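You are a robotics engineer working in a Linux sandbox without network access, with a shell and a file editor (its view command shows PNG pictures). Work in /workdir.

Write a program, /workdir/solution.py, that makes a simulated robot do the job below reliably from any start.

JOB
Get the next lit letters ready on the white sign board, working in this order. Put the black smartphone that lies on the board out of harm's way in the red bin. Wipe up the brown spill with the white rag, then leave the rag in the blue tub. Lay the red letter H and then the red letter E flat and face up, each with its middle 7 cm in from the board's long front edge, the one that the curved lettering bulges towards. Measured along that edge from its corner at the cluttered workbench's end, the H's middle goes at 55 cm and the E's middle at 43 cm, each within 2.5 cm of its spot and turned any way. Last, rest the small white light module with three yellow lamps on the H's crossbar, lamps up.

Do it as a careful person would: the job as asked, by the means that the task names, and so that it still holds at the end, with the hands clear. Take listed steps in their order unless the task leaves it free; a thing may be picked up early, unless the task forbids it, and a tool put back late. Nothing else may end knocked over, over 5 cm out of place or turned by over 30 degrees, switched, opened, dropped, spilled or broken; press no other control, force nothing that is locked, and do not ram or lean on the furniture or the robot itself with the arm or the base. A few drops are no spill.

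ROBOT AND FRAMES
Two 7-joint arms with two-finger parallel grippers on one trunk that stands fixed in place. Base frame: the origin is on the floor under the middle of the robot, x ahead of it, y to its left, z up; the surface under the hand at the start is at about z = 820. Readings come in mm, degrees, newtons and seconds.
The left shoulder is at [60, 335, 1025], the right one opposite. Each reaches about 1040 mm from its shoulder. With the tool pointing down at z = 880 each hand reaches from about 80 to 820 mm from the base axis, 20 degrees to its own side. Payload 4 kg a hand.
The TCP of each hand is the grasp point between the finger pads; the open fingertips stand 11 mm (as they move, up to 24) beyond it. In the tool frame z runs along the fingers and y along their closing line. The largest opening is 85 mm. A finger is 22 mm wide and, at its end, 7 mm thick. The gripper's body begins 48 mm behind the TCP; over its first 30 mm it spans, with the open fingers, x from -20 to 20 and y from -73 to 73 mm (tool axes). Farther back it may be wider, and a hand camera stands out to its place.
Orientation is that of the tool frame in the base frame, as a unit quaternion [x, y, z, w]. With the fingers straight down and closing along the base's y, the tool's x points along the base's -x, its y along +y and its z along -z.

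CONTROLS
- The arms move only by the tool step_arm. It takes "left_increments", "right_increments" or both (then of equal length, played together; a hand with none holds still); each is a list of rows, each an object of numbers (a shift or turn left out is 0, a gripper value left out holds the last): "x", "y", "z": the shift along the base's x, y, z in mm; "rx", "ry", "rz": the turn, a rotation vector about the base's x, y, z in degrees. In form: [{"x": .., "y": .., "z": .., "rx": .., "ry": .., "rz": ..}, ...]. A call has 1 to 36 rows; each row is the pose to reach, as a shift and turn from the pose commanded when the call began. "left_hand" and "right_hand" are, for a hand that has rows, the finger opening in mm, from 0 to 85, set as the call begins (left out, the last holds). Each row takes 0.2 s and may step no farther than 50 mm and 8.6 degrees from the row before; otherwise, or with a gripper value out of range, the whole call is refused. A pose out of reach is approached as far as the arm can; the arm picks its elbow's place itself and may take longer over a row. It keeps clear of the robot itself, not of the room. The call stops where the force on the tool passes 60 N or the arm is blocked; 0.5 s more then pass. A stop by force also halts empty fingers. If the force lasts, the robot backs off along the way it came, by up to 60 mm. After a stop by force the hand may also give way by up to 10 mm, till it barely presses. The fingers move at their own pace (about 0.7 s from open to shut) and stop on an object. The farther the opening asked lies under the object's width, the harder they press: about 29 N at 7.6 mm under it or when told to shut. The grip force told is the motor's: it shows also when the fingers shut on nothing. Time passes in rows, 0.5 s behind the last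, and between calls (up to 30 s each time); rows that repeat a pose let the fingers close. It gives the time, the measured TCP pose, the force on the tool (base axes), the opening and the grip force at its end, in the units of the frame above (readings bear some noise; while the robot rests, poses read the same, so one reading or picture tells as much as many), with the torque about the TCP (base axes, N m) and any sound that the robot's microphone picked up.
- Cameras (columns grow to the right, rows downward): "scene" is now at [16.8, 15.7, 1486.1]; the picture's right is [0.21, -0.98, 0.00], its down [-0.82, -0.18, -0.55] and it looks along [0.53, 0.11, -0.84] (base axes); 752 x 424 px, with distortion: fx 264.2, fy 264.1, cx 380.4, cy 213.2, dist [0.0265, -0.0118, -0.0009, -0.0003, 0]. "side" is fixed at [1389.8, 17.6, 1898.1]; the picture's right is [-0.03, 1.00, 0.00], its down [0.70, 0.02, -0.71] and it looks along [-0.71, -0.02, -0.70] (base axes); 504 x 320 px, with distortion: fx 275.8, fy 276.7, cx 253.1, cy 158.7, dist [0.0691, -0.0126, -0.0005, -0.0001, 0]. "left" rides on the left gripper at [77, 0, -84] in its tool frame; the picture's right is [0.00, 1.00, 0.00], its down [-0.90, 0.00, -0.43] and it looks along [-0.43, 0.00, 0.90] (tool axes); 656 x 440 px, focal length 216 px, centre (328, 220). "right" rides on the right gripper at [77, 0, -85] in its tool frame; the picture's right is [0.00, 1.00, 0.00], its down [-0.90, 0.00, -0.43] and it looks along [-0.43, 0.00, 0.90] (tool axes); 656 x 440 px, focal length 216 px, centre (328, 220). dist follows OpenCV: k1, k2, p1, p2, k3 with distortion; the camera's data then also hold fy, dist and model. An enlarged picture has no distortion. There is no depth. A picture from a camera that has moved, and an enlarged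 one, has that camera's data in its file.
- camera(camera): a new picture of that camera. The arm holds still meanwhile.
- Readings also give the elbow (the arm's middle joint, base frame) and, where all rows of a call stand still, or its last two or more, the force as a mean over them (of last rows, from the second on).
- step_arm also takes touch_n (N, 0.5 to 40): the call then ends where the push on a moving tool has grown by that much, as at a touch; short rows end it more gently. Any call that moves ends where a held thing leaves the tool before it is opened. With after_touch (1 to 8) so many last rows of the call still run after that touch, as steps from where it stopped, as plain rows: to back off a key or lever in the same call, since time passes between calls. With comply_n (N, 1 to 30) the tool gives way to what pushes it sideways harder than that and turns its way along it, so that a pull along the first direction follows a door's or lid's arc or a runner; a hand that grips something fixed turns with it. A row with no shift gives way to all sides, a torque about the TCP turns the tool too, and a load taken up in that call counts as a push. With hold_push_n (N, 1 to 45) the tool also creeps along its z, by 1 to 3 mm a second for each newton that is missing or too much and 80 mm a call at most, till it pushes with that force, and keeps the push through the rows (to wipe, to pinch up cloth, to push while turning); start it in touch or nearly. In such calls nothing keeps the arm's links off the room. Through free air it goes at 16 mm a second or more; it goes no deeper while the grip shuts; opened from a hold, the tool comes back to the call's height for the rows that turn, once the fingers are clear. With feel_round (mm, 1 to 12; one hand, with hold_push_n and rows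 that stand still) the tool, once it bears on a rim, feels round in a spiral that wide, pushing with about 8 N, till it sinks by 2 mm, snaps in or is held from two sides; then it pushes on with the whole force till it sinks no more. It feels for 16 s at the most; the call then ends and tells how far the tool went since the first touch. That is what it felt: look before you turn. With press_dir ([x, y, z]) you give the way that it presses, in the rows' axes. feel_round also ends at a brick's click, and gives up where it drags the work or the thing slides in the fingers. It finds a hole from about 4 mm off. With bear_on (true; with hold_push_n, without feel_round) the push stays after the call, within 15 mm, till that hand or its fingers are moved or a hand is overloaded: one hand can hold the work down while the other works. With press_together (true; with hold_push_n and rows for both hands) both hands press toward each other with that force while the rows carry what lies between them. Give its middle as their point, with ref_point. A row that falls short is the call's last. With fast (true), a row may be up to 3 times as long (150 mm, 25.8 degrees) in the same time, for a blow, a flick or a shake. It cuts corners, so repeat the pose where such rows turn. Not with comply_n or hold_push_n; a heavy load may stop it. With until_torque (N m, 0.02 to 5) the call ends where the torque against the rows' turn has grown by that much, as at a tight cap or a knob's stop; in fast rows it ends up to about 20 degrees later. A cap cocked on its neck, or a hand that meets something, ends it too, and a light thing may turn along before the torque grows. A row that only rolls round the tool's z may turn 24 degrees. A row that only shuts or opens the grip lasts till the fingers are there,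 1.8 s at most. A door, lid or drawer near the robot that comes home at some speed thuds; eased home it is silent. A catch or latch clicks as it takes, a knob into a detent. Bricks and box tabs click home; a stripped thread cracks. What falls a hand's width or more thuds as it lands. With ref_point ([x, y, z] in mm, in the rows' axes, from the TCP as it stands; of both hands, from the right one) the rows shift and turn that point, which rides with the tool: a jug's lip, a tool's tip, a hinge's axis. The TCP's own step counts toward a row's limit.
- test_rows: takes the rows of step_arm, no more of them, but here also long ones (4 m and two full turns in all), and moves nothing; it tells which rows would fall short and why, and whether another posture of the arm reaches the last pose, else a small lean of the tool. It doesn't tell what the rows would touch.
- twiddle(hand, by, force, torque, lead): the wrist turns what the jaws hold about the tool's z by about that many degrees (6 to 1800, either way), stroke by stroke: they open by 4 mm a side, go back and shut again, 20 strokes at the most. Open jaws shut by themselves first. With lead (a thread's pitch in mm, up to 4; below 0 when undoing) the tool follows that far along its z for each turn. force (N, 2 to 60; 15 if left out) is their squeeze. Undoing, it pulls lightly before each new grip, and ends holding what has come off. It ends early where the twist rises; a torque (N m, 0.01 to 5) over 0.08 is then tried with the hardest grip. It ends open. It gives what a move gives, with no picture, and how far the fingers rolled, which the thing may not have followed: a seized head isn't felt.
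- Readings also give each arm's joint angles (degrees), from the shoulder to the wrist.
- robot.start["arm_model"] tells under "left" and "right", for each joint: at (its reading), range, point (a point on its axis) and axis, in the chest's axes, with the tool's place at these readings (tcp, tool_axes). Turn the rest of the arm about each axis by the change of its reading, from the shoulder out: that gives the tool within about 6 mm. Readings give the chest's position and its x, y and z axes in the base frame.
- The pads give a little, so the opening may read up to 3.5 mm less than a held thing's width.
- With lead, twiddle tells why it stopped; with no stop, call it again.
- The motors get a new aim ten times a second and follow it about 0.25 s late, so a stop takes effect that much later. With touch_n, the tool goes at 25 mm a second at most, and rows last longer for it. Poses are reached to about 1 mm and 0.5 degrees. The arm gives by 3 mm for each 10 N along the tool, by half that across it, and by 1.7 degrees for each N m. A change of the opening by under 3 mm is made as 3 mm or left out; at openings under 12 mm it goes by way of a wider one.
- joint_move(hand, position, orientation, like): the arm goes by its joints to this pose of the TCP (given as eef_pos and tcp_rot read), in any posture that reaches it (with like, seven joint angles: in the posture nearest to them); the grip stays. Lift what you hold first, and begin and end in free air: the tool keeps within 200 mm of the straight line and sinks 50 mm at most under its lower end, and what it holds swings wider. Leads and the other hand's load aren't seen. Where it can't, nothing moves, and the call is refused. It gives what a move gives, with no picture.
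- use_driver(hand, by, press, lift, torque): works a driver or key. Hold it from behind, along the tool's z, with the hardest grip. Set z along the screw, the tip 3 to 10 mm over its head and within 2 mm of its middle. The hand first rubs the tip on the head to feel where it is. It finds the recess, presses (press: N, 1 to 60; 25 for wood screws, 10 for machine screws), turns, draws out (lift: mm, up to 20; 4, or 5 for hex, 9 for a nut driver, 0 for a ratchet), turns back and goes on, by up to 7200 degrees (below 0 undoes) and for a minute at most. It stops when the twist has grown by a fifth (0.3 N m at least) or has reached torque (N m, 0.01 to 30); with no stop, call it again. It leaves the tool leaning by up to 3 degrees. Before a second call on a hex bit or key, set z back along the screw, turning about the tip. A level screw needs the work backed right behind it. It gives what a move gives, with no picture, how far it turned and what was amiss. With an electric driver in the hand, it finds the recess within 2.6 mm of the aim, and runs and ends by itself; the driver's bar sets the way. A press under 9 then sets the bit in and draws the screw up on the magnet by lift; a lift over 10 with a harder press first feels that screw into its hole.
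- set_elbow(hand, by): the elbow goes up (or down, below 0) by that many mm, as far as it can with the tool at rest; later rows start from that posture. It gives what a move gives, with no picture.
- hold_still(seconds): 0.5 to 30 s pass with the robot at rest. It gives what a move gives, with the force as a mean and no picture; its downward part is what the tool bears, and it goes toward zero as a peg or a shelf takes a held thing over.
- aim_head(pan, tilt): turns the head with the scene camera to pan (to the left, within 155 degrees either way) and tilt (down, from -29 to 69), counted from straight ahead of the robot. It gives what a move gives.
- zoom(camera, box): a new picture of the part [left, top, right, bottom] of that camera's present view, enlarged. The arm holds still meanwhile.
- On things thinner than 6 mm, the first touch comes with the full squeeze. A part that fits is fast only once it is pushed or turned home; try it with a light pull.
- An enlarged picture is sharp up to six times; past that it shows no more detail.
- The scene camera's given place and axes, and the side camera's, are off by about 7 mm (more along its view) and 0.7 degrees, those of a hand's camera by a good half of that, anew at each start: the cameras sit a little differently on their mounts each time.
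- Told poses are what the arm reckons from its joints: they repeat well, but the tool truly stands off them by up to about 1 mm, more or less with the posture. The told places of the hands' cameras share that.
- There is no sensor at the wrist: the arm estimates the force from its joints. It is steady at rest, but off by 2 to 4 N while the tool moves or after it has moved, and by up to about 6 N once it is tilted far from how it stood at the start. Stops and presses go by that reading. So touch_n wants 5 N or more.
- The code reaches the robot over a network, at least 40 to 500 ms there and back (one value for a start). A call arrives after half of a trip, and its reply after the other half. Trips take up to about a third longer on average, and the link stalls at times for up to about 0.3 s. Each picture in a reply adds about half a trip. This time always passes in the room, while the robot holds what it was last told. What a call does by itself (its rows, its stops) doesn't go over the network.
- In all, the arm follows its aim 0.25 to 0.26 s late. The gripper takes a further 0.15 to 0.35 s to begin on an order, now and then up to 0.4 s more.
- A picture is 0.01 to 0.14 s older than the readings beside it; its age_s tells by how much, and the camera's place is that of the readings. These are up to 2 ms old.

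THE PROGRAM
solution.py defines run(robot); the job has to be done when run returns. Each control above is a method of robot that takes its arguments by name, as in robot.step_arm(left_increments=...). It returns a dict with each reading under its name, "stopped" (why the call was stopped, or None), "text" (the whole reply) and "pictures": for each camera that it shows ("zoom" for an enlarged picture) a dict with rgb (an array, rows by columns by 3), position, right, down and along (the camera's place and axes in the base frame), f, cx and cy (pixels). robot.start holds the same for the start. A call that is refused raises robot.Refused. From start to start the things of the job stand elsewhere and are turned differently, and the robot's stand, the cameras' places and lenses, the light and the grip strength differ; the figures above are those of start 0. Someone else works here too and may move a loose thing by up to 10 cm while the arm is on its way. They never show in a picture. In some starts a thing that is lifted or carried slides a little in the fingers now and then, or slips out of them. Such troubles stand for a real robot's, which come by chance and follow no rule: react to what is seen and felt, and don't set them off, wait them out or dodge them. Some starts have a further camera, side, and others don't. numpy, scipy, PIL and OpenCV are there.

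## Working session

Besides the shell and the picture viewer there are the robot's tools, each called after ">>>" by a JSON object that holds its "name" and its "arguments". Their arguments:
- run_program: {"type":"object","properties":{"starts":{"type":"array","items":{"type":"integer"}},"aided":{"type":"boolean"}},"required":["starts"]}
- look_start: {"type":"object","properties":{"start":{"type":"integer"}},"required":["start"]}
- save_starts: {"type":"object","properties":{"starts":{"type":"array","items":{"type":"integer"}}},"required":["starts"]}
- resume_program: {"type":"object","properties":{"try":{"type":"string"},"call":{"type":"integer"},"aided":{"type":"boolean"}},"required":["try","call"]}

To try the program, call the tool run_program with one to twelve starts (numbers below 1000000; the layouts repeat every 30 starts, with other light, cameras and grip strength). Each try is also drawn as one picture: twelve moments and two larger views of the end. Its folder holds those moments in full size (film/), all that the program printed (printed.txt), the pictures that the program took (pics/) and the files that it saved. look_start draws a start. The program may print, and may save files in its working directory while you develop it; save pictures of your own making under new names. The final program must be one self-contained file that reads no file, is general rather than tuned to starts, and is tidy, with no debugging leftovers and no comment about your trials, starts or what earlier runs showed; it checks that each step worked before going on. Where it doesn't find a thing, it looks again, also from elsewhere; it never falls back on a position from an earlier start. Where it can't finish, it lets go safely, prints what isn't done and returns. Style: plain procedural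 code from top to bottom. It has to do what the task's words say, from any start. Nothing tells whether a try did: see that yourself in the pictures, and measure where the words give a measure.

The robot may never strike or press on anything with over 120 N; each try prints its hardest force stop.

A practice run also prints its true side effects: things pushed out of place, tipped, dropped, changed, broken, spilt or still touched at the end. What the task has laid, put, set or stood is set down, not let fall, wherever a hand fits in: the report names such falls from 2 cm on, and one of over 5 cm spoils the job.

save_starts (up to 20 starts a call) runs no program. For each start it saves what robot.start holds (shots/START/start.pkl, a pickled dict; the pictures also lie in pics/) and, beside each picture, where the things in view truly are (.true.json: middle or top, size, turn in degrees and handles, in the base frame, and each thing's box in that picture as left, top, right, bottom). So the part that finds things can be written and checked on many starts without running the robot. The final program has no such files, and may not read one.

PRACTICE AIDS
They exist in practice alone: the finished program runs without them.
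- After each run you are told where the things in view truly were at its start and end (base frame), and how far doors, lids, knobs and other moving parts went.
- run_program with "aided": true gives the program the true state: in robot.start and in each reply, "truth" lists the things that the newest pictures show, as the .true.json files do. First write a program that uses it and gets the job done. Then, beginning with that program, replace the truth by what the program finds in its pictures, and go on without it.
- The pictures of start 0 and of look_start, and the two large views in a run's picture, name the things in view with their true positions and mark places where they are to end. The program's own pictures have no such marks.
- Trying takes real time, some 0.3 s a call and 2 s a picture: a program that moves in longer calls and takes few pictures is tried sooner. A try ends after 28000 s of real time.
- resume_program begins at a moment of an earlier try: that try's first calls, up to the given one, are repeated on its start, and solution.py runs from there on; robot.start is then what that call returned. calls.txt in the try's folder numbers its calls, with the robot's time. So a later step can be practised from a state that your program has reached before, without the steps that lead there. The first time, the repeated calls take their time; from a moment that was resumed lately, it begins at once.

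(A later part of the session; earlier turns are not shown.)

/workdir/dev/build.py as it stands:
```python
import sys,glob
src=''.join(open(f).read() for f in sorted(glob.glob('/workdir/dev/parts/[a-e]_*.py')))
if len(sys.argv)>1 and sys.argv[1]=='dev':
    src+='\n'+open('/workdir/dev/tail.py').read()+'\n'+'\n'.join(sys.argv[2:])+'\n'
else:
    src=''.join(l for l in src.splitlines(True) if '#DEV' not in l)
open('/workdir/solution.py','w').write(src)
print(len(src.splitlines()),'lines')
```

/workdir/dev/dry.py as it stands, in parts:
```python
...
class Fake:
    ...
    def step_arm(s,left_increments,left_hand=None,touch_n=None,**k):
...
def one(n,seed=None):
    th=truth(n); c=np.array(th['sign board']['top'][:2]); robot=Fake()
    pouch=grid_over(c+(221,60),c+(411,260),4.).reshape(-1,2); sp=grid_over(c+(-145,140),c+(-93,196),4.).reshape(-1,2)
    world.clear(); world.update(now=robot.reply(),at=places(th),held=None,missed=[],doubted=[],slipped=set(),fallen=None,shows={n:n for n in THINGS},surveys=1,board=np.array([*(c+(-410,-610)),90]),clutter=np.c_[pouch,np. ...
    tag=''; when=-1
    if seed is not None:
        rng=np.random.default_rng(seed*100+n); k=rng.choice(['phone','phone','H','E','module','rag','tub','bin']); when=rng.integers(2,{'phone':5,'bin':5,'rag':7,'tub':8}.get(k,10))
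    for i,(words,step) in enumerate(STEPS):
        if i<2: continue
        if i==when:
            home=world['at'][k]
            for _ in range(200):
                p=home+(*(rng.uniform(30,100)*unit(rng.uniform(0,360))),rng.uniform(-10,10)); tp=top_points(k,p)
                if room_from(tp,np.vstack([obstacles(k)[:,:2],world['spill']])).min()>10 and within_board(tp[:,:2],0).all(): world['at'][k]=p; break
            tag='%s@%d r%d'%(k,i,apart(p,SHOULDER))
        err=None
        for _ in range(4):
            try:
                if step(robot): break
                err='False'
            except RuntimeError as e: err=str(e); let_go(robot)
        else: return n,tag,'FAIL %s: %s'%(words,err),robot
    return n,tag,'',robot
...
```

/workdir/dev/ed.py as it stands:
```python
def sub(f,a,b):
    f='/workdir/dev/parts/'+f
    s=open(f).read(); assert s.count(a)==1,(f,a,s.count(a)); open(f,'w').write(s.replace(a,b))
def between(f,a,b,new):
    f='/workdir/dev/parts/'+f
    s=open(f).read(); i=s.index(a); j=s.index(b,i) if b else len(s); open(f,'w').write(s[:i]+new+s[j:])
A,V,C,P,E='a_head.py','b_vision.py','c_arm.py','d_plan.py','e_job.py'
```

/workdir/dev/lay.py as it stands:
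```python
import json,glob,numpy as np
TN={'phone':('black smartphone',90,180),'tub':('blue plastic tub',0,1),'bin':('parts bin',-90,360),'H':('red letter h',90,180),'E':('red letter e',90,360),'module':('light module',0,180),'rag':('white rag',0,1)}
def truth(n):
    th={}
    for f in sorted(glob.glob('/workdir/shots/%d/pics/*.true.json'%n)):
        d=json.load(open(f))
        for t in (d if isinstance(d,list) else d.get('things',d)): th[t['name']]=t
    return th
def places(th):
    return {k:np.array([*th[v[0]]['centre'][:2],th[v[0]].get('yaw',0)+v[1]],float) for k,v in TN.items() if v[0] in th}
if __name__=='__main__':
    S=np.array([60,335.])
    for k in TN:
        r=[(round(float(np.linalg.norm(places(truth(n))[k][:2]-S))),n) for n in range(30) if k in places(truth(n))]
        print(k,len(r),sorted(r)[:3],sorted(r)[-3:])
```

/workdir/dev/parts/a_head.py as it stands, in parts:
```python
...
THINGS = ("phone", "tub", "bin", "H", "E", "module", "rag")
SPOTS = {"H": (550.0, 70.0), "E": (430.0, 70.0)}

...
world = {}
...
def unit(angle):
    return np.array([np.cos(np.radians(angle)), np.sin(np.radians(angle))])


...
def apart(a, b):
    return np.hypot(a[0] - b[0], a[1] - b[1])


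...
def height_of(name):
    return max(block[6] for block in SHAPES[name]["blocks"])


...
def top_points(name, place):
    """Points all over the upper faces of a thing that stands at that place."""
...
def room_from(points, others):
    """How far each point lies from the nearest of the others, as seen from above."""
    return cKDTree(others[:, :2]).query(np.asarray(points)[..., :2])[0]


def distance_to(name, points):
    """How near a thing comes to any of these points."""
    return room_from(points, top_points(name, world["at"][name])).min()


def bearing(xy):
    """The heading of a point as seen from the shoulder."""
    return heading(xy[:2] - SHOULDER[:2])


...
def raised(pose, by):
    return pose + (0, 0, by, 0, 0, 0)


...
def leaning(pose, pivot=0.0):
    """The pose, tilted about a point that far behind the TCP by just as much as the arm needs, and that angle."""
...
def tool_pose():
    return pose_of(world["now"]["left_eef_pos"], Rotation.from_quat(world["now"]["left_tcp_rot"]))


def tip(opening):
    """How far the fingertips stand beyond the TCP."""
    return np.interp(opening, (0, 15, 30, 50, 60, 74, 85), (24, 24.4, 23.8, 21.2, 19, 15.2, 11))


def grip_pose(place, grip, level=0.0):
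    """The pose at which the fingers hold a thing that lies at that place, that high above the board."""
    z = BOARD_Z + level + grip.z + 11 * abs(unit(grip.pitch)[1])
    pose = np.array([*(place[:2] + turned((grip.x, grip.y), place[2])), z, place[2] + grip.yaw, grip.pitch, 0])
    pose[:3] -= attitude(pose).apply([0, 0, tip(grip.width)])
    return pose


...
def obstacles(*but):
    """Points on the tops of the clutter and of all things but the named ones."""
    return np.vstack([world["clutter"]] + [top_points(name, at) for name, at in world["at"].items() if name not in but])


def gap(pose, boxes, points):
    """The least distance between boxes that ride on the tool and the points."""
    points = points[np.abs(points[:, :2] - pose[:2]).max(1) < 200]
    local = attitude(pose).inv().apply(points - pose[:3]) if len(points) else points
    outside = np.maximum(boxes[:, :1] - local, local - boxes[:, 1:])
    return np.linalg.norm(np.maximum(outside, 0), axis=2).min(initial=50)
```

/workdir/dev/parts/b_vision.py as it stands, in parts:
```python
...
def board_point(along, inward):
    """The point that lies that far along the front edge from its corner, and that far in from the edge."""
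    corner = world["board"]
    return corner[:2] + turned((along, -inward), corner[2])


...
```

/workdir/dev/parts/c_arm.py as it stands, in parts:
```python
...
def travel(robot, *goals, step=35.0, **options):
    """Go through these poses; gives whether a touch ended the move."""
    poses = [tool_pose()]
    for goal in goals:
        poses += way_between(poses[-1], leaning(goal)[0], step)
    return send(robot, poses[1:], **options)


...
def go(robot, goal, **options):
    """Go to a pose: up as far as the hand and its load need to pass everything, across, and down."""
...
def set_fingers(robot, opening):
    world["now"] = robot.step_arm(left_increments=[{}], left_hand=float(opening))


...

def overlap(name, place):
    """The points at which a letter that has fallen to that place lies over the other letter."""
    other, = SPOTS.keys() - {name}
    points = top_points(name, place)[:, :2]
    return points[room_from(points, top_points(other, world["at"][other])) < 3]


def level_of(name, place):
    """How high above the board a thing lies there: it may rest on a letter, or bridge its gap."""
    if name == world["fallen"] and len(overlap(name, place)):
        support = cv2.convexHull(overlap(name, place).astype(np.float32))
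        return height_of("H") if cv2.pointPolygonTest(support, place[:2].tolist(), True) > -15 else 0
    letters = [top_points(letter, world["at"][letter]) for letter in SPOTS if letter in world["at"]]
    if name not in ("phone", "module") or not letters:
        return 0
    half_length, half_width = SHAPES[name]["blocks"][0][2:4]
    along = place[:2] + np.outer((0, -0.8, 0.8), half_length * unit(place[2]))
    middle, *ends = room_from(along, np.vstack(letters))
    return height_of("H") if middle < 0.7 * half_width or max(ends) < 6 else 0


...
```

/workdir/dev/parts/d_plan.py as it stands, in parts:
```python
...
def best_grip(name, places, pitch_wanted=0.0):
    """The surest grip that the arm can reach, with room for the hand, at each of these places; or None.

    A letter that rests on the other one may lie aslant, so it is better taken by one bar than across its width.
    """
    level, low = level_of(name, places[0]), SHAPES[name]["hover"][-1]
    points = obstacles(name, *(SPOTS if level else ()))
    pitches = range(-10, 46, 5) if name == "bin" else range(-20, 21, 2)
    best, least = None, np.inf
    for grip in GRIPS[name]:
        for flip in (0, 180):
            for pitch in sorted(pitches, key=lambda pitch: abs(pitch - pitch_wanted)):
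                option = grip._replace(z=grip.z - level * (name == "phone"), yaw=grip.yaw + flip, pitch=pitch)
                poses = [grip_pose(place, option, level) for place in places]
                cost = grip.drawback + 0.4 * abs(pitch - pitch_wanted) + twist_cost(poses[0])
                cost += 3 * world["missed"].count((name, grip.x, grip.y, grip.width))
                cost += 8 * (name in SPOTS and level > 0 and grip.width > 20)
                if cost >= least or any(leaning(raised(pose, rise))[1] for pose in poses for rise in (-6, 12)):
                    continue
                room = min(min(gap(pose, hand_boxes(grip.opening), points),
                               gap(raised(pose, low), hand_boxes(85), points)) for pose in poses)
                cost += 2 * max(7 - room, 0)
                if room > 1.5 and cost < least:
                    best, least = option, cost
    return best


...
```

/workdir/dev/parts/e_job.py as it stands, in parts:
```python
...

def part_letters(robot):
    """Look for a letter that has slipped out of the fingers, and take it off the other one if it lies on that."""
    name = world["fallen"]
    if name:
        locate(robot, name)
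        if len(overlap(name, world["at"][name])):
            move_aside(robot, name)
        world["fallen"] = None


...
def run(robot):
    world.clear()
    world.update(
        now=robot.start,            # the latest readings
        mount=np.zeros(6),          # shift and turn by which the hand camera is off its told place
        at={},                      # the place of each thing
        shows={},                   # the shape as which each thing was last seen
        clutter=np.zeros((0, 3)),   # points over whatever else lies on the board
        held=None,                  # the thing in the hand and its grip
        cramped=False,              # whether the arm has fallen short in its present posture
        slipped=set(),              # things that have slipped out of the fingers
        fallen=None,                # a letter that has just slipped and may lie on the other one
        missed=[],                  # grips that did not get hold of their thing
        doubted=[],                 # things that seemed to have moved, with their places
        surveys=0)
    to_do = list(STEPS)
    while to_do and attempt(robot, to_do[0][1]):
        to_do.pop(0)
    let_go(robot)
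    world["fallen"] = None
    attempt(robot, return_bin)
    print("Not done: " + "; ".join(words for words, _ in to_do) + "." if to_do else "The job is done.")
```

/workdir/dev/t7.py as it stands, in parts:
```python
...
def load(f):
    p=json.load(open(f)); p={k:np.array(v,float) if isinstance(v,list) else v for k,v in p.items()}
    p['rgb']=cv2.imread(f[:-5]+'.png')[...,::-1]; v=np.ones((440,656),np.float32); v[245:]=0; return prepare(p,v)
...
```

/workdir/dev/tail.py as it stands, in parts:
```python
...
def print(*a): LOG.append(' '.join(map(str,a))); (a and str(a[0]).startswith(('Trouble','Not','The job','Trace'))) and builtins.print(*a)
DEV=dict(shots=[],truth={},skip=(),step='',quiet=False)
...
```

```bash
cd /workdir/dev; cat > fix10.py <<'EOF'
from ed import *
sub(A,'''SPOTS = {''','''SLABS = ("phone", "H", "E")
SPOTS = {''')
between(C,'def overlap(name, place):','def level_of(name, place):','''def overlap(name, place):
    """The points at which a letter that has fallen to that place lies over the other letter or the phone."""
    others = np.vstack([top_points(other, world["at"][other]) for other in SLABS if other != name])
    points = top_points(name, place)[:, :2]
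    return points[room_from(points, others) < 3]


''')
sub(P,'''    points = obstacles(name, *(SPOTS if level else ()))
    pitches''','''    points = obstacles(name, *(SLABS if level else ()))
    pitches''')
sub(P,"A letter that rests on the other one may lie aslant","A letter that rests on something may lie aslant")
sub(E,'''def part_letters(robot):
    """Look for a letter that has slipped out of the fingers, and take it off the other one if it lies on that."""''','''def clear_fallen_letter(robot):
    """Look for a letter that has slipped out of the fingers, and take it off the other letter or the phone."""''')
sub(E,"            part_letters(robot)","            clear_fallen_letter(robot)")
sub(E,"a letter that has just slipped and may lie on the other one","a letter that has just slipped and may lie on something")
EOF
python3 fix10.py; sed -i 's/fallen=None,/fallen=None,cramped=False,/' dry.py; python3 dry.py | grep -c -v "FAIL\|CRASH"
cat > hook6.py <<'EOF'
# drop the E on the phone, the rag on the E and the H on the module, once each
def drop_on(robot,other,lo,hi,height):
    name,grip=world['held']; DEV['done'].append(name); rng=DEV['rng']; other=world['at'][other]
    off=rng.uniform(lo,hi); xy=other[:2]+off*unit(bearing(other)+180+rng.uniform(-90,90))
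    at=np.array([*xy,bearing(xy)+rng.uniform(-40,40)-grip.yaw]); builtins.print('drop',name,'off',round(off))
    go(robot,raised(leaning(grip_pose(at,grip,0),-tip(grip.width))[0],height))
    robot.step_arm(left_increments=[{}],left_hand=float(min(85,grip.width+(50 if name=='rag' else 12)))); world['now']=robot.step_arm(left_increments=[dict(z=20),dict(z=40)]); set_fingers(robot,0); travel(robot,raised(tool_pose(),3))
_set_down,_wipe=set_down,wipe
def set_down(robot,place,level=0.0):
    name=world['held'][0]
    if name=='E' and name not in DEV['done']: drop_on(robot,'phone',15,60,27)
    if name=='H' and name not in DEV['done'] and apart(place,board_point(*SPOTS[name]))<5: drop_on(robot,'module',0,35,22)
    _set_down(robot,place,level)
def wipe(robot,*a):
    if 'rag' not in DEV['done']: drop_on(robot,'E',10,55,60)
    _wipe(robot,*a)
_r2=run
def run(robot): DEV['done']=[]; DEV['rng']=np.random.default_rng(int(robot.start['pictures']['left']['rgb'].sum())); _r2(robot)
EOF
python3 build.py dev "$(cat hook6.py)"
```

```text
30
1514 lines
```

>>> {"name": "run_program", "arguments": {"starts": [500,503,506,509], "aided": true}}

```text
start 500: the program ran to its end; ended at 723 s after 363 calls; force stops 0; side effects: rag was laid on the spill, not wiped over it; picture: runs/045_start500/film.png
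truly, at the start (base frame, mm): black smartphone middle [596.0, 499.0, 825.0], turned 105.0 degrees; parts bin middle [650.0, 681.0, 882.0], turned -77.0 degrees; white rag middle [455.0, 248.0, 827.0], its own corners [[387.0, 243.0, 822.0], [408.0, 218.0, 821.0], [490.0, 191.0, 821.0], [458.0, 189.0, 827.0]], 52% lying open; blue plastic tub middle [643.0, 348.0, 843.0], turned 4.0 degrees; red letter h middle [244.0, 705.0, 825.0], turned -90.0 degrees; sign board top [540.0, 300.0, 820.0], turned -90.0 degrees; red letter e middle [192.0, 555.0, 825.0], turned -90.0 degrees; light module middle [328.0, 497.0, 823.0], turned 148.0 degrees; blue backing liner middle [435.0, 10.0, 829.0], its own corners [[362.0, 21.0, 826.0], [780.0, 146.0, 823.0], [780.0, 146.0, 829.0], [361.0, 17.0, 822.0]], 99% lying open; self-adhesive light strip middle [434.0, 10.0, 829.0], its own corners [[402.0, 5.0, 821.0], [781.0, 145.0, 823.0], [781.0, 145.0, 829.0], [401.0, 0.0, 821.0]], 98% lying open; curled blue liner scrap middle [305.0, -19.0, 834.0], its own corners [[338.0, -92.0, 837.0], [335.0, 11.0, 829.0], [339.0, 13.0, 827.0], [338.0, -87.0, 837.0]], 66% lying open
truly, at the end (base frame, mm): black smartphone middle [625.0, 674.0, 829.0], turned 104.0 degrees; parts bin middle [651.0, 680.0, 883.0], turned -77.0 degrees; white rag middle [266.0, 390.0, 836.0], its own corners [[200.0, 403.0, 830.0], [215.0, 373.0, 826.0], [296.0, 337.0, 830.0], [261.0, 338.0, 832.0]], 44% lying open; blue plastic tub middle [643.0, 348.0, 843.0], turned 4.0 degrees; red letter h middle [244.0, 705.0, 825.0], turned -90.0 degrees; sign board top [540.0, 300.0, 820.0], turned -90.0 degrees; red letter e middle [296.0, 381.0, 826.0], turned -69.0 degrees; light module middle [266.0,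 500.0, 822.0], turned -135.0 degrees; small black relay middle [604.0, -624.0, 814.0], turned -86.0 degrees
truly, parts that move: black smartphone side button slides from 0 (shut) to 1 (open) mm: -0 at the start, -0 to -0 on the way, -0 at the end
drop E off 50
Trouble: the E is no longer in the fingers.
drop rag off 24
Trouble: the rag is no longer in the fingers.
Trouble: the hand finds no way to the rag.
Trouble: the hand finds no way to the rag.
Trouble: the hand finds no way to the rag.
Trouble: the hand finds no way to the rag.
Trouble: the hand finds no way to the rag.
Trouble: the hand finds no way to the rag.
Trouble: the hand finds no way to the rag.
Trouble: the hand finds no way to the rag.
Trouble: the hand finds no way to the rag.
Not done: wipe up the spill; leave the rag in the tub; lay the H; lay the E; rest the module on the H.

start 503: the program ran to its end; ended at 719 s after 383 calls; force stops 0; side effects: rag was laid on the spill, not wiped over it; picture: runs/045_start503/film.png
truly, at the start (base frame, mm): black smartphone middle [623.0, 398.0, 825.0], turned 89.0 degrees; parts bin middle [769.0, 659.0, 883.0], turned -46.0 degrees; white rag middle [505.0, 148.0, 827.0], its own corners [[437.0, 143.0, 822.0], [458.0, 118.0, 821.0], [540.0, 91.0, 821.0], [508.0, 89.0, 827.0]], 52% lying open; blue plastic tub middle [698.0, 209.0, 843.0], turned -156.0 degrees; red letter h middle [283.0, 577.0, 825.0], turned -90.0 degrees; sign board top [590.0, 200.0, 820.0], turned -90.0 degrees; red letter e middle [265.0, 454.0, 825.0], turned -90.0 degrees; light module middle [368.0, 471.0, 823.0], turned 40.0 degrees; curled blue liner scrap middle [355.0, -119.0, 834.0], its own corners [[388.0, -192.0, 837.0], [385.0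, -89.0, 829.0], [389.0, -87.0, 827.0], [388.0, -187.0, 837.0]], 66% lying open; self-adhesive light strip middle [484.0, -90.0, 829.0], its own corners [[452.0, -95.0, 821.0], [831.0, 45.0, 823.0], [831.0, 45.0, 829.0], [451.0, -100.0, 821.0]], 98% lying open; blue backing liner middle [485.0, -90.0, 829.0], its own corners [[412.0, -79.0, 826.0], [830.0, 46.0, 823.0], [830.0, 46.0, 829.0], [411.0, -83.0, 822.0]], 99% lying open
truly, at the end (base frame, mm): black smartphone middle [755.0, 643.0, 829.0], turned 134.0 degrees; parts bin middle [770.0, 659.0, 883.0], turned -46.0 degrees; white rag middle [512.0, 516.0, 837.0], its own corners [[459.0, 479.0, 834.0], [488.0, 470.0, 830.0], [564.0, 486.0, 832.0], [544.0, 476.0, 840.0]], 44% lying open; blue plastic tub middle [698.0, 209.0, 843.0], turned -156.0 degrees; red letter h middle [283.0, 577.0, 825.0], turned -90.0 degrees; sign board top [590.0, 200.0, 820.0], turned -90.0 degrees; red letter e middle [521.0, 514.0, 825.0], turned 40.0 degrees; light module middle [368.0, 471.0, 823.0], turned 40.0 degrees
truly, parts that move: black smartphone side button slides from 0 (shut) to 1 (open) mm: -0 at the start, -0 to -0 on the way, -0 at the end
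drop E off 23
Trouble: the E is no longer in the fingers.
drop rag off 10
Trouble: the rag is no longer in the fingers.
Trouble: the hand finds no way to the rag.
Trouble: the hand finds no way to the rag.
Trouble: the hand finds no way to the rag.
Trouble: the hand finds no way to the rag.
Trouble: the hand finds no way to the rag.
Trouble: the hand finds no way to the rag.
Trouble: the hand finds no way to the rag.
Trouble: the hand finds no way to the rag.
Trouble: the hand finds no way to the rag.
Not done: wipe up the spill; leave the rag in the tub; lay the H; lay the E; rest the module on the H.

start 506: the program ran to its end; ended at 782 s after 393 calls; force stops 0; side effects: rag was laid on the spill, not wiped over it; picture: runs/045_start506/film.png
truly, at the start (base frame, mm): black smartphone middle [695.0, 494.0, 825.0], turned 26.0 degrees; parts bin middle [594.0, 785.0, 883.0], turned -145.0 degrees; white rag middle [505.0, 248.0, 827.0], its own corners [[437.0, 243.0, 822.0], [458.0, 218.0, 821.0], [540.0, 191.0, 821.0], [508.0, 189.0, 827.0]], 52% lying open; blue plastic tub middle [670.0, 240.0, 843.0], turned -90.0 degrees; red letter h middle [316.0, 620.0, 825.0], turned -90.0 degrees; sign board top [590.0, 300.0, 820.0], turned -90.0 degrees; red letter e middle [258.0, 510.0, 825.0], turned -90.0 degrees; light module middle [292.0, 370.0, 823.0], turned -94.0 degrees; curled blue liner scrap middle [355.0, -19.0, 834.0], its own corners [[388.0, -92.0, 837.0], [385.0, 11.0, 829.0], [389.0, 13.0, 827.0], [388.0, -87.0, 837.0]], 66% lying open; self-adhesive light strip middle [484.0, 10.0, 829.0], its own corners [[452.0, 5.0, 821.0], [831.0, 145.0, 823.0], [831.0, 145.0, 829.0], [451.0, 1.0, 821.0]], 98% lying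 open; blue backing liner middle [485.0, 10.0, 829.0], its own corners [[412.0, 21.0, 826.0], [830.0, 146.0, 823.0], [830.0, 146.0, 829.0], [411.0, 17.0, 822.0]], 99% lying open
truly, at the end (base frame, mm): black smartphone middle [593.0, 789.0, 830.0], turned -145.0 degrees; parts bin middle [594.0, 785.0, 883.0], turned -145.0 degrees; white rag middle [591.0, 435.0, 831.0], its own corners [[527.0, 423.0, 843.0], [547.0, 402.0, 833.0], [635.0, 386.0, 833.0], [601.0, 380.0, 835.0]], 50% lying open; blue plastic tub middle [670.0, 240.0, 843.0], turned -90.0 degrees; red letter h middle [316.0, 620.0, 825.0], turned -90.0 degrees; sign board top [590.0, 300.0, 820.0], turned -90.0 degrees; red letter e middle [619.0, 393.0, 825.0], turned -71.0 degrees; light module middle [292.0, 370.0, 823.0], turned -94.0 degrees
truly, parts that move: black smartphone side button slides from 0 (shut) to 1 (open) mm: -0 at the start, -0 to -0 on the way, -0 at the end
drop E off 19
Trouble: the E is no longer in the fingers.
Trouble: the E is no longer in the fingers.
Trouble: the E is no longer in the fingers.
drop rag off 47
Trouble: the rag is no longer in the fingers.
Trouble: the hand finds no way to the rag.
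Trouble: the hand finds no way to the rag.
Trouble: the hand finds no way to the rag.
Trouble: the hand finds no way to the rag.
Trouble: the hand finds no way to the rag.
Trouble: the hand finds no way to the rag.
Trouble: the hand finds no way to the rag.
Trouble: the hand finds no way to the rag.
Not done: wipe up the spill; leave the rag in the tub; lay the H; lay the E; rest the module on the H.

start 509: the program ran to its end; ended at 825 s after 387 calls; force stops 0; side effects: rag was laid on the spill, not wiped over it; picture: runs/045_start509/film.png
truly, at the start (base frame, mm): black smartphone middle [642.0, 509.0, 825.0], turned 84.0 degrees; parts bin middle [671.0, 876.0, 883.0], turned 173.0 degrees; white rag middle [505.0, 298.0, 827.0], its own corners [[437.0, 293.0, 822.0], [458.0, 268.0, 821.0], [540.0, 241.0, 821.0], [508.0, 239.0, 827.0]], 52% lying open; blue plastic tub middle [670.0, 290.0, 843.0], turned -90.0 degrees; red letter h middle [263.0, 620.0, 825.0], turned -90.0 degrees; sign board top [590.0, 350.0, 820.0], turned -90.0 degrees; red letter e middle [221.0, 511.0, 825.0], turned -90.0 degrees; light module middle [218.0, 407.0, 822.0], turned -134.0 degrees; curled blue liner scrap middle [355.0, 31.0, 834.0], its own corners [[388.0, -42.0, 837.0], [385.0, 61.0, 829.0], [389.0, 63.0, 827.0], [388.0, -37.0, 837.0]], 66% lying open; blue backing liner middle [485.0, 60.0, 829.0], its own corners [[412.0, 71.0, 826.0], [830.0, 196.0, 823.0], [830.0, 196.0, 829.0], [411.0, 67.0, 822.0]], 99% lying open; self-adhesive light strip middle [484.0, 60.0, 829.0], its own corners [[452.0, 55.0, 821.0], [831.0, 195.0, 823.0], [831.0, 195.0, 829.0], [451.0, 50.0, 821.0]], 98% lying open
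truly, at the end (base frame, mm): black smartphone middle [676.0, 882.0, 830.0], turned 173.0 degrees; parts bin middle [671.0, 877.0, 883.0], turned 173.0 degrees; white rag middle [382.0, 691.0, 840.0], its own corners [[332.0, 645.0, 843.0], [361.0, 641.0, 830.0], [428.0, 680.0, 822.0], [416.0, 650.0, 837.0]], 44% lying open; blue plastic tub middle [670.0, 290.0, 843.0], turned -90.0 degrees; red letter h middle [263.0, 620.0, 825.0], turned -90.0 degrees; sign board top [590.0, 350.0, 820.0], turned -90.0 degrees; red letter e middle [402.0, 694.0, 826.0], turned 52.0 degrees; light module middle [218.0, 407.0, 822.0], turned -134.0 degrees
truly, parts that move: black smartphone side button slides from 0 (shut) to 1 (open) mm: -0 at the start, -0 to -0 on the way, -0 at the end
drop E off 29
Trouble: the E is no longer in the fingers.
drop rag off 11
Trouble: the rag is no longer in the fingers.
Trouble: the hand finds no way to the rag.
Trouble: the hand finds no way to the rag.
Trouble: the hand finds no way to the rag.
Trouble: the hand finds no way to the rag.
Trouble: the hand finds no way to the rag.
Trouble: the hand finds no way to the rag.
Trouble: the hand finds no way to the rag.
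Trouble: the hand finds no way to the rag.
Trouble: the hand finds no way to the rag.
Not done: wipe up the spill; leave the rag in the tub; lay the H; lay the E; rest the module on the H.
```

```bash
cd /workdir/dev; cat > fix11.py <<'EOF'
from ed import *
sub(C,'''    letters = [top_points(letter, world["at"][letter]) for letter in SPOTS if letter in world["at"]]
''','''    if name == "rag" and name in world["slipped"]:
        return height_of("H") * any(distance_to(other, place[None]) < 42 for other in (*SPOTS, "module"))
    letters = [top_points(letter, world["at"][letter]) for letter in SPOTS if letter in world["at"]]
''')
sub(C,'it may rest on a letter, or bridge its gap."""','it may rest on another one, or bridge a letter\'s gap."""')
EOF
python3 fix11.py; python3 build.py dev "$(cat hook6.py)"
```

```text
1516 lines
```

>>> {"name": "run_program", "arguments": {"starts": [500,503,506,509], "aided": true}}

```text
start 500: the program ran to its end; ended at 171 s after 98 calls; force stops 0; side effects: none; picture: runs/046_start500/film.png
truly, at the start (base frame, mm): black smartphone middle [596.0, 499.0, 825.0], turned 105.0 degrees; parts bin middle [650.0, 681.0, 882.0], turned -77.0 degrees; white rag middle [455.0, 248.0, 827.0], its own corners [[387.0, 243.0, 822.0], [408.0, 218.0, 821.0], [490.0, 191.0, 821.0], [458.0, 189.0, 827.0]], 52% lying open; blue plastic tub middle [643.0, 348.0, 843.0], turned 4.0 degrees; red letter h middle [244.0, 705.0, 825.0], turned -90.0 degrees; sign board top [540.0, 300.0, 820.0], turned -90.0 degrees; red letter e middle [192.0, 555.0, 825.0], turned -90.0 degrees; light module middle [328.0, 497.0, 823.0], turned 148.0 degrees; blue backing liner middle [435.0, 10.0, 829.0], its own corners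 [[362.0, 21.0, 826.0], [780.0, 146.0, 823.0], [780.0, 146.0, 829.0], [361.0, 17.0, 822.0]], 99% lying open; self-adhesive light strip middle [434.0, 10.0, 829.0], its own corners [[402.0, 5.0, 821.0], [781.0, 145.0, 823.0], [781.0, 145.0, 829.0], [401.0, 0.0, 821.0]], 98% lying open; curled blue liner scrap middle [305.0, -19.0, 834.0], its own corners [[338.0, -92.0, 837.0], [335.0, 11.0, 829.0], [339.0, 13.0, 827.0], [338.0, -87.0, 837.0]], 66% lying open
truly, at the end (base frame, mm): black smartphone middle [596.0, 499.0, 825.0], turned 105.0 degrees; parts bin middle [648.0, 696.0, 883.0], turned -83.0 degrees; white rag middle [455.0, 248.0, 827.0], its own corners [[387.0, 243.0, 822.0], [408.0, 218.0, 821.0], [490.0, 191.0, 821.0], [458.0, 189.0, 827.0]], 52% lying open; blue plastic tub middle [643.0, 348.0, 843.0], turned 4.0 degrees; red letter h middle [244.0, 705.0, 825.0], turned -90.0 degrees; sign board top [540.0, 300.0, 820.0], turned -90.0 degrees; red letter e middle [580.0, 555.0, 832.0], turned -32.0 degrees; light module middle [328.0, 497.0, 823.0], turned 148.0 degrees; small black relay middle [604.0, -624.0, 814.0], turned -86.0 degrees
truly, parts that move: black smartphone side button slides from 0 (shut) to 1 (open) mm: -0 at the start, -0 to -0 on the way, -0 at the end
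drop E off 50
Trouble: the E is no longer in the fingers.
Trouble: a finger came down on the E or on something beside it.
Trouble: the hand finds no way to the E.
Trouble: the hand finds no way to the E.
Trouble: the hand finds no way to the E.
Trouble: the hand finds no way to the E.
Trouble: the hand finds no way to the E.
Trouble: the hand finds no way to the E.
Trouble: the hand finds no way to the E.
Trouble: the hand finds no way to the E.
Not done: lay a rest for the phone; put the phone in the bin; put the bin back; wipe up the spill; leave the rag in the tub; lay the H; lay the E; rest the module on the H.

start 503: the program ran to its end; ended at 548 s after 287 calls; force stops 0; side effects: none; picture: runs/046_start503/film.png
truly, at the start (base frame, mm): black smartphone middle [623.0, 398.0, 825.0], turned 89.0 degrees; parts bin middle [769.0, 659.0, 883.0], turned -46.0 degrees; white rag middle [505.0, 148.0, 827.0], its own corners [[437.0, 143.0, 822.0], [458.0, 118.0, 821.0], [540.0, 91.0, 821.0], [508.0, 89.0, 827.0]], 52% lying open; blue plastic tub middle [698.0, 209.0, 843.0], turned -156.0 degrees; red letter h middle [283.0, 577.0, 825.0], turned -90.0 degrees; sign board top [590.0, 200.0, 820.0], turned -90.0 degrees; red letter e middle [265.0, 454.0, 825.0], turned -90.0 degrees; light module middle [368.0, 471.0, 823.0], turned 40.0 degrees; curled blue liner scrap middle [355.0, -119.0, 834.0], its own corners [[388.0, -192.0, 837.0], [385.0, -89.0, 829.0], [389.0, -87.0, 827.0], [388.0, -187.0, 837.0]], 66% lying open; self-adhesive light strip middle [484.0, -90.0, 829.0], its own corners [[452.0, -95.0, 821.0], [831.0, 45.0, 823.0], [831.0, 45.0, 829.0], [451.0, -100.0, 821.0]], 98% lying open; blue backing liner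 middle [485.0, -90.0, 829.0], its own corners [[412.0, -79.0, 826.0], [830.0, 46.0, 823.0], [830.0, 46.0, 829.0], [411.0, -83.0, 822.0]], 99% lying open
truly, at the end (base frame, mm): black smartphone middle [768.0, 627.0, 829.0], turned 135.0 degrees; parts bin middle [770.0, 658.0, 883.0], turned -46.0 degrees; white rag middle [695.0, 213.0, 837.0], its own corners [[645.0, 198.0, 825.0], [662.0, 192.0, 825.0], [723.0, 187.0, 824.0], [706.0, 181.0, 828.0]], 24% lying open; blue plastic tub middle [698.0, 209.0, 843.0], turned -156.0 degrees; red letter h middle [248.0, 137.0, 825.0], turned -140.0 degrees; sign board top [590.0, 200.0, 820.0], turned -90.0 degrees; red letter e middle [247.0, 18.0, 825.0], turned 110.0 degrees; light module middle [249.0, 137.0, 832.0], turned 40.0 degrees
truly, parts that move: black smartphone side button slides from 0 (shut) to 1 (open) mm: -0 at the start, -0 to -0 on the way, -0 at the end
drop E off 23
Trouble: the E is no longer in the fingers.
drop rag off 10
Trouble: the rag is no longer in the fingers.
drop H off 0
Trouble: the H is no longer in the fingers.
The job is done.

start 506: the program ran to its end; ended at 612 s after 327 calls; force stops 0; side effects: none; picture: runs/046_start506/film.png
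truly, at the start (base frame, mm): black smartphone middle [695.0, 494.0, 825.0], turned 26.0 degrees; parts bin middle [594.0, 785.0, 883.0], turned -145.0 degrees; white rag middle [505.0, 248.0, 827.0], its own corners [[437.0, 243.0, 822.0], [458.0, 218.0, 821.0], [540.0, 191.0, 821.0], [508.0, 189.0, 827.0]], 52% lying open; blue plastic tub middle [670.0, 240.0, 843.0], turned -90.0 degrees; red letter h middle [316.0, 620.0, 825.0], turned -90.0 degrees; sign board top [590.0, 300.0, 820.0], turned -90.0 degrees; red letter e middle [258.0, 510.0, 825.0], turned -90.0 degrees; light module middle [292.0, 370.0, 823.0], turned -94.0 degrees; curled blue liner scrap middle [355.0, -19.0, 834.0], its own corners [[388.0, -92.0, 837.0], [385.0, 11.0, 829.0], [389.0, 13.0, 827.0], [388.0, -87.0, 837.0]], 66% lying open; self-adhesive light strip middle [484.0, 10.0, 829.0], its own corners [[452.0, 5.0, 821.0], [831.0, 145.0, 823.0], [831.0, 145.0, 829.0], [451.0, 1.0, 821.0]], 98% lying open; blue backing liner middle [485.0, 10.0, 829.0], its own corners [[412.0, 21.0, 826.0], [830.0, 146.0, 823.0], [830.0, 146.0, 829.0], [411.0, 17.0, 822.0]], 99% lying open
truly, at the end (base frame, mm): black smartphone middle [590.0, 788.0, 830.0], turned -144.0 degrees; parts bin middle [594.0, 785.0, 883.0], turned -145.0 degrees; white rag middle [661.0, 235.0, 835.0], its own corners [[611.0, 227.0, 851.0], [625.0, 212.0, 837.0], [701.0, 205.0, 825.0], [669.0, 201.0, 824.0]], 28% lying open; blue plastic tub middle [670.0, 240.0, 843.0], turned -90.0 degrees; red letter h middle [249.0, 238.0, 826.0], turned -30.0 degrees; sign board top [590.0, 300.0, 820.0], turned -90.0 degrees; red letter e middle [250.0, 118.0, 825.0], turned 110.0 degrees; light module middle [251.0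, 236.0, 833.0], turned 150.0 degrees
truly, parts that move: black smartphone side button slides from 0 (shut) to 1 (open) mm: -0 at the start, -0 to -0 on the way, -0 at the end
drop E off 19
Trouble: the E is no longer in the fingers.
drop rag off 47
Trouble: the rag is no longer in the fingers.
drop H off 14
Trouble: the H is no longer in the fingers.
Trouble: the H is no longer in the fingers.
Trouble: the E is no longer in the fingers.
The job is done.

start 509: the program ran to its end; ended at 899 s after 346 calls; force stops 1, the hardest at 62 N; side effects: none; picture: runs/046_start509/film.png
truly, at the start (base frame, mm): black smartphone middle [642.0, 509.0, 825.0], turned 84.0 degrees; parts bin middle [671.0, 876.0, 883.0], turned 173.0 degrees; white rag middle [505.0, 298.0, 827.0], its own corners [[437.0, 293.0, 822.0], [458.0, 268.0, 821.0], [540.0, 241.0, 821.0], [508.0, 239.0, 827.0]], 52% lying open; blue plastic tub middle [670.0, 290.0, 843.0], turned -90.0 degrees; red letter h middle [263.0, 620.0, 825.0], turned -90.0 degrees; sign board top [590.0, 350.0, 820.0], turned -90.0 degrees; red letter e middle [221.0, 511.0, 825.0], turned -90.0 degrees; light module middle [218.0, 407.0, 822.0], turned -134.0 degrees; curled blue liner scrap middle [355.0, 31.0, 834.0], its own corners [[388.0, -42.0, 837.0], [385.0, 61.0, 829.0], [389.0, 63.0, 827.0], [388.0, -37.0, 837.0]], 66% lying open; blue backing liner middle [485.0, 60.0, 829.0], its own corners [[412.0, 71.0, 826.0], [830.0, 196.0, 823.0], [830.0, 196.0, 829.0], [411.0, 67.0, 822.0]], 99% lying open; self-adhesive light strip middle [484.0, 60.0, 829.0], its own corners [[452.0, 55.0, 821.0], [831.0, 195.0, 823.0], [831.0, 195.0, 829.0], [451.0, 50.0, 821.0]], 98%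 lying open
truly, at the end (base frame, mm): black smartphone middle [676.0, 881.0, 830.0], turned 173.0 degrees; parts bin middle [672.0, 875.0, 883.0], turned 173.0 degrees; white rag middle [660.0, 292.0, 836.0], its own corners [[630.0, 306.0, 830.0], [619.0, 278.0, 828.0], [657.0, 261.0, 825.0], [652.0, 251.0, 838.0]], 26% lying open; blue plastic tub middle [670.0, 290.0, 843.0], turned -90.0 degrees; red letter h middle [189.0, 385.0, 825.0], turned -59.0 degrees; sign board top [590.0, 350.0, 820.0], turned -90.0 degrees; red letter e middle [662.0, 443.0, 825.0], turned 38.0 degrees; light module middle [218.0, 407.0, 822.0], turned -134.0 degrees
truly, parts that move: black smartphone side button slides from 0 (shut) to 1 (open) mm: -0 at the start, -0 to -0 on the way, -0 at the end
drop E off 29
Trouble: the E is no longer in the fingers.
drop rag off 11
Trouble: the rag is no longer in the fingers.
Trouble: the arm fell short (stopped in row 9 (left hand): the force on the tool passed its limit at 62 N (the readings are from after the stop); the commanded pose is now the measured one).
drop H off 34
Trouble: the H is no longer in the fingers.
Trouble: the arm fell short (stopped in row 18 (left hand): the arm was blocked (arm near the robot's body); the commanded pose is now the measured one).
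Trouble: the arm fell short (out of reach).
Trouble: the arm fell short (out of reach).
Trouble: the arm fell short (out of reach).
Trouble: the arm fell short (out of reach).
Trouble: the arm fell short (out of reach).
Trouble: the arm fell short (out of reach).
Trouble: the arm fell short (out of reach).
Trouble: the arm fell short (out of reach).
Not done: lay the H; lay the E; rest the module on the H.
```

```bash
cd /workdir/dev; sed -n '/drop rag\|rag is no longer/,$p' ../runs/046_start509/log.txt | cut -c1-130 | head -75; python3 - <<'EOF'
import pickle,numpy as np
D=pickle.load(open('/workdir/runs/046_start509/dev.pkl','rb'))
for i,s in enumerate(D['shots']):
    if i>len(D['shots'])-22: print(i,s['tag'][:10],np.round(s['pose']).astype(int),end=' | ')
EOF
tail -75 ../runs/046_start509/calls.txt | head -42 | tr '\n' ';'
```

```text
Trouble: the rag is no longer in the fingers.
  #44 H [261 620   0] moved 0 [0.92, 0.35, 0.35] err -1.8 -0.3 0.0
  #45 E UNSEEN  [0.0] 
  #46 E UNSEEN  [0.02, 0.0, 0.0] 
  #47 E UNSEEN  [0.01] 
  #54 E UNSEEN  [0.26, 0.2, 0.17] 
  #55 rag [396 700   0] moved 6 [0.42, 0.42] err -2.0 11.1 0.0
  moved? rag [-0.8  1.3  0. ] 0.45 0.44
  opening 22.7
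  left [17264, 16156, 13816, 3736] 0.02 16156 400.8
  left [7104, 5100, 3484, 1188] 0.02 5080 439.8
Trouble: the arm fell short (stopped in row 9 (left hand): the force on the tool passed its limit at 62 N (the readings are from a
rag set down 6.1 [396. 700. 844.  60.  -0.   0.]
  #59 H [257 634  16] moved 15 [0.89, 0.35, 0.32] err -1.7 -0.1 0.2
  #60 E UNSEEN  [0.32, 0.18, 0.0] 
  #61 E UNSEEN  [0.43, 0.01, 0.01] 
  #62 E UNSEEN  [0.36, 0.18, 0.01] 
  #69 E UNSEEN  [0.41, 0.17, 0.12] 
  #70 rag [389 710   0] moved 12 [0.48, 0.48] err -4.6 11.4 0.0
  moved? rag [1.3 1.3 0. ] 0.5 0.5
  opening 22.4
  left [5052, 2880, 1912, 184] 0.02 2836 589.1
  left [1560, 672, 180, 0] 0.02 648 620.4
  left [0, 0, 0, 0] 0.02 0 643.1
== leave the rag in the tub t=643
  #75 tub [669 291   0] moved 1 [0.99] err -1.3 0.9 0.0
in tub [ 0.   0.2  0.6 -0.1  0.1  0. ]
  #76 tub [669 291   0] moved 1 [0.68] err -1.0 1.4 0.0
  tub covered 0.52
== lay the H t=660
  #77 H [257 634  17] moved 0 [0.91, 0.35, 0.33] err -1.9 -0.1 0.6
  #78 module [216 407  46] moved 1 [0.81, 0.28, 0.27] err -1.6 0.4 -0.4
  #79 H [257 634  17] moved 0 [0.9, 0.34, 0.33] err -1.9 -0.1 0.6
  moved? H [0.  0.3 0. ] 0.91 0.91
H (0, 0, 0, 0, 70, 85, 0, -6) level -0.1
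  moved? H [-0.3  0.3  0.3] 0.93 0.92
  opening 70.1
Trouble: the H is no longer in the fingers.
Trouble: the arm fell short (stopped in row 18 (left hand): the arm was blocked (arm near the robot's body); the commanded pose is
Trouble: the arm fell short (out of reach).
Trouble: the arm fell short (out of reach).
Trouble: the arm fell short (out of reach).
Trouble: the arm fell short (out of reach).
Trouble: the arm fell short (out of reach).
Trouble: the arm fell short (out of reach).
Trouble: the arm fell short (out of reach).
Trouble: the arm fell short (out of reach).
== put the bin back t=886
Not done: lay the H; lay the E; rest the module on the H.
end t=898
62 wipe up th [ 347  708 1020  -14    0    0] | 63 wipe up th [ 354  759 1107  120   10    0] | 64 wipe up th [ 454  580 1106  105    5    0] | 65 wipe up th [ 564  560 1197   50   35    0] | 66 wipe up th [ 544  390 1136   30   10    0] | 67 wipe up th [ 354  361 1015   30    0    0] | 68 wipe up th [ 405  340 1077  -60    0    0] | 69 wipe up th [ 353  -21 1165  -70   30    0] | 70 wipe up th [396 700 970  60   0   0] | 71 wipe up th [390 711 903  60   0   0] | 72 wipe up th [ 366  473 1065   25    0    0] | 73 wipe up th [ 365  472 1066   25    0    0] | 74 wipe up th [ 365  473 1065   24    0    0] | 75 leave the  [562 298 997  -4   0   0] | 76 leave the  [613 294 996  -4   0   0] | 77 lay the H [227 588 941  56   0   0] | 78 lay the H [190 394 934  25   0   0] | 79 lay the H [258 635 922  17  -6   0] | 80 lay the H [259 635 862  16  -6   0] | 81 lay the H [258 634 838  17  -6   0] | 82 last [ 418  497 1066   25    0    0] | 272 665.8 s camera;273 668.5 s step_arm;274 668.8 s camera;275 672.0 s step_arm;276 672.3 s camera;277 674.0 s step_arm;278 674.3 s camera;279 675.5 s step_arm;280 678.2 s step_arm;281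 679.3 s step_arm;282 679.6 s camera;283 681.7 s step_arm;284 685.2 s step_arm;285 687.2 s step_arm;286 688.4 s step_arm;287 690.5 s step_arm;288 691.5 s step_arm;289 692.9 s step_arm;290 695.7 s step_arm;291 700.1 s step_arm;292 701.1 s step_arm;293 702.2 s step_arm;294 705.8 s joint_move;295 711.0 s step_arm;296 716.3 s step_arm;297 717.5 s step_arm;298 718.5 s step_arm;299 719.5 s step_arm;300 729.1 s joint_move;301 734.4 s step_arm;302 739.6 s step_arm;303 740.9 s step_arm;304 741.9 s step_arm;305 743.0 s step_arm;306 752.5 s joint_move;307 757.8 s step_arm;308 763.0 s step_arm;309 764.3 s step_arm;310 765.3 s step_arm;311 766.3 s step_arm;312 776.6 s joint_move;313 781.9 s step_arm;
```

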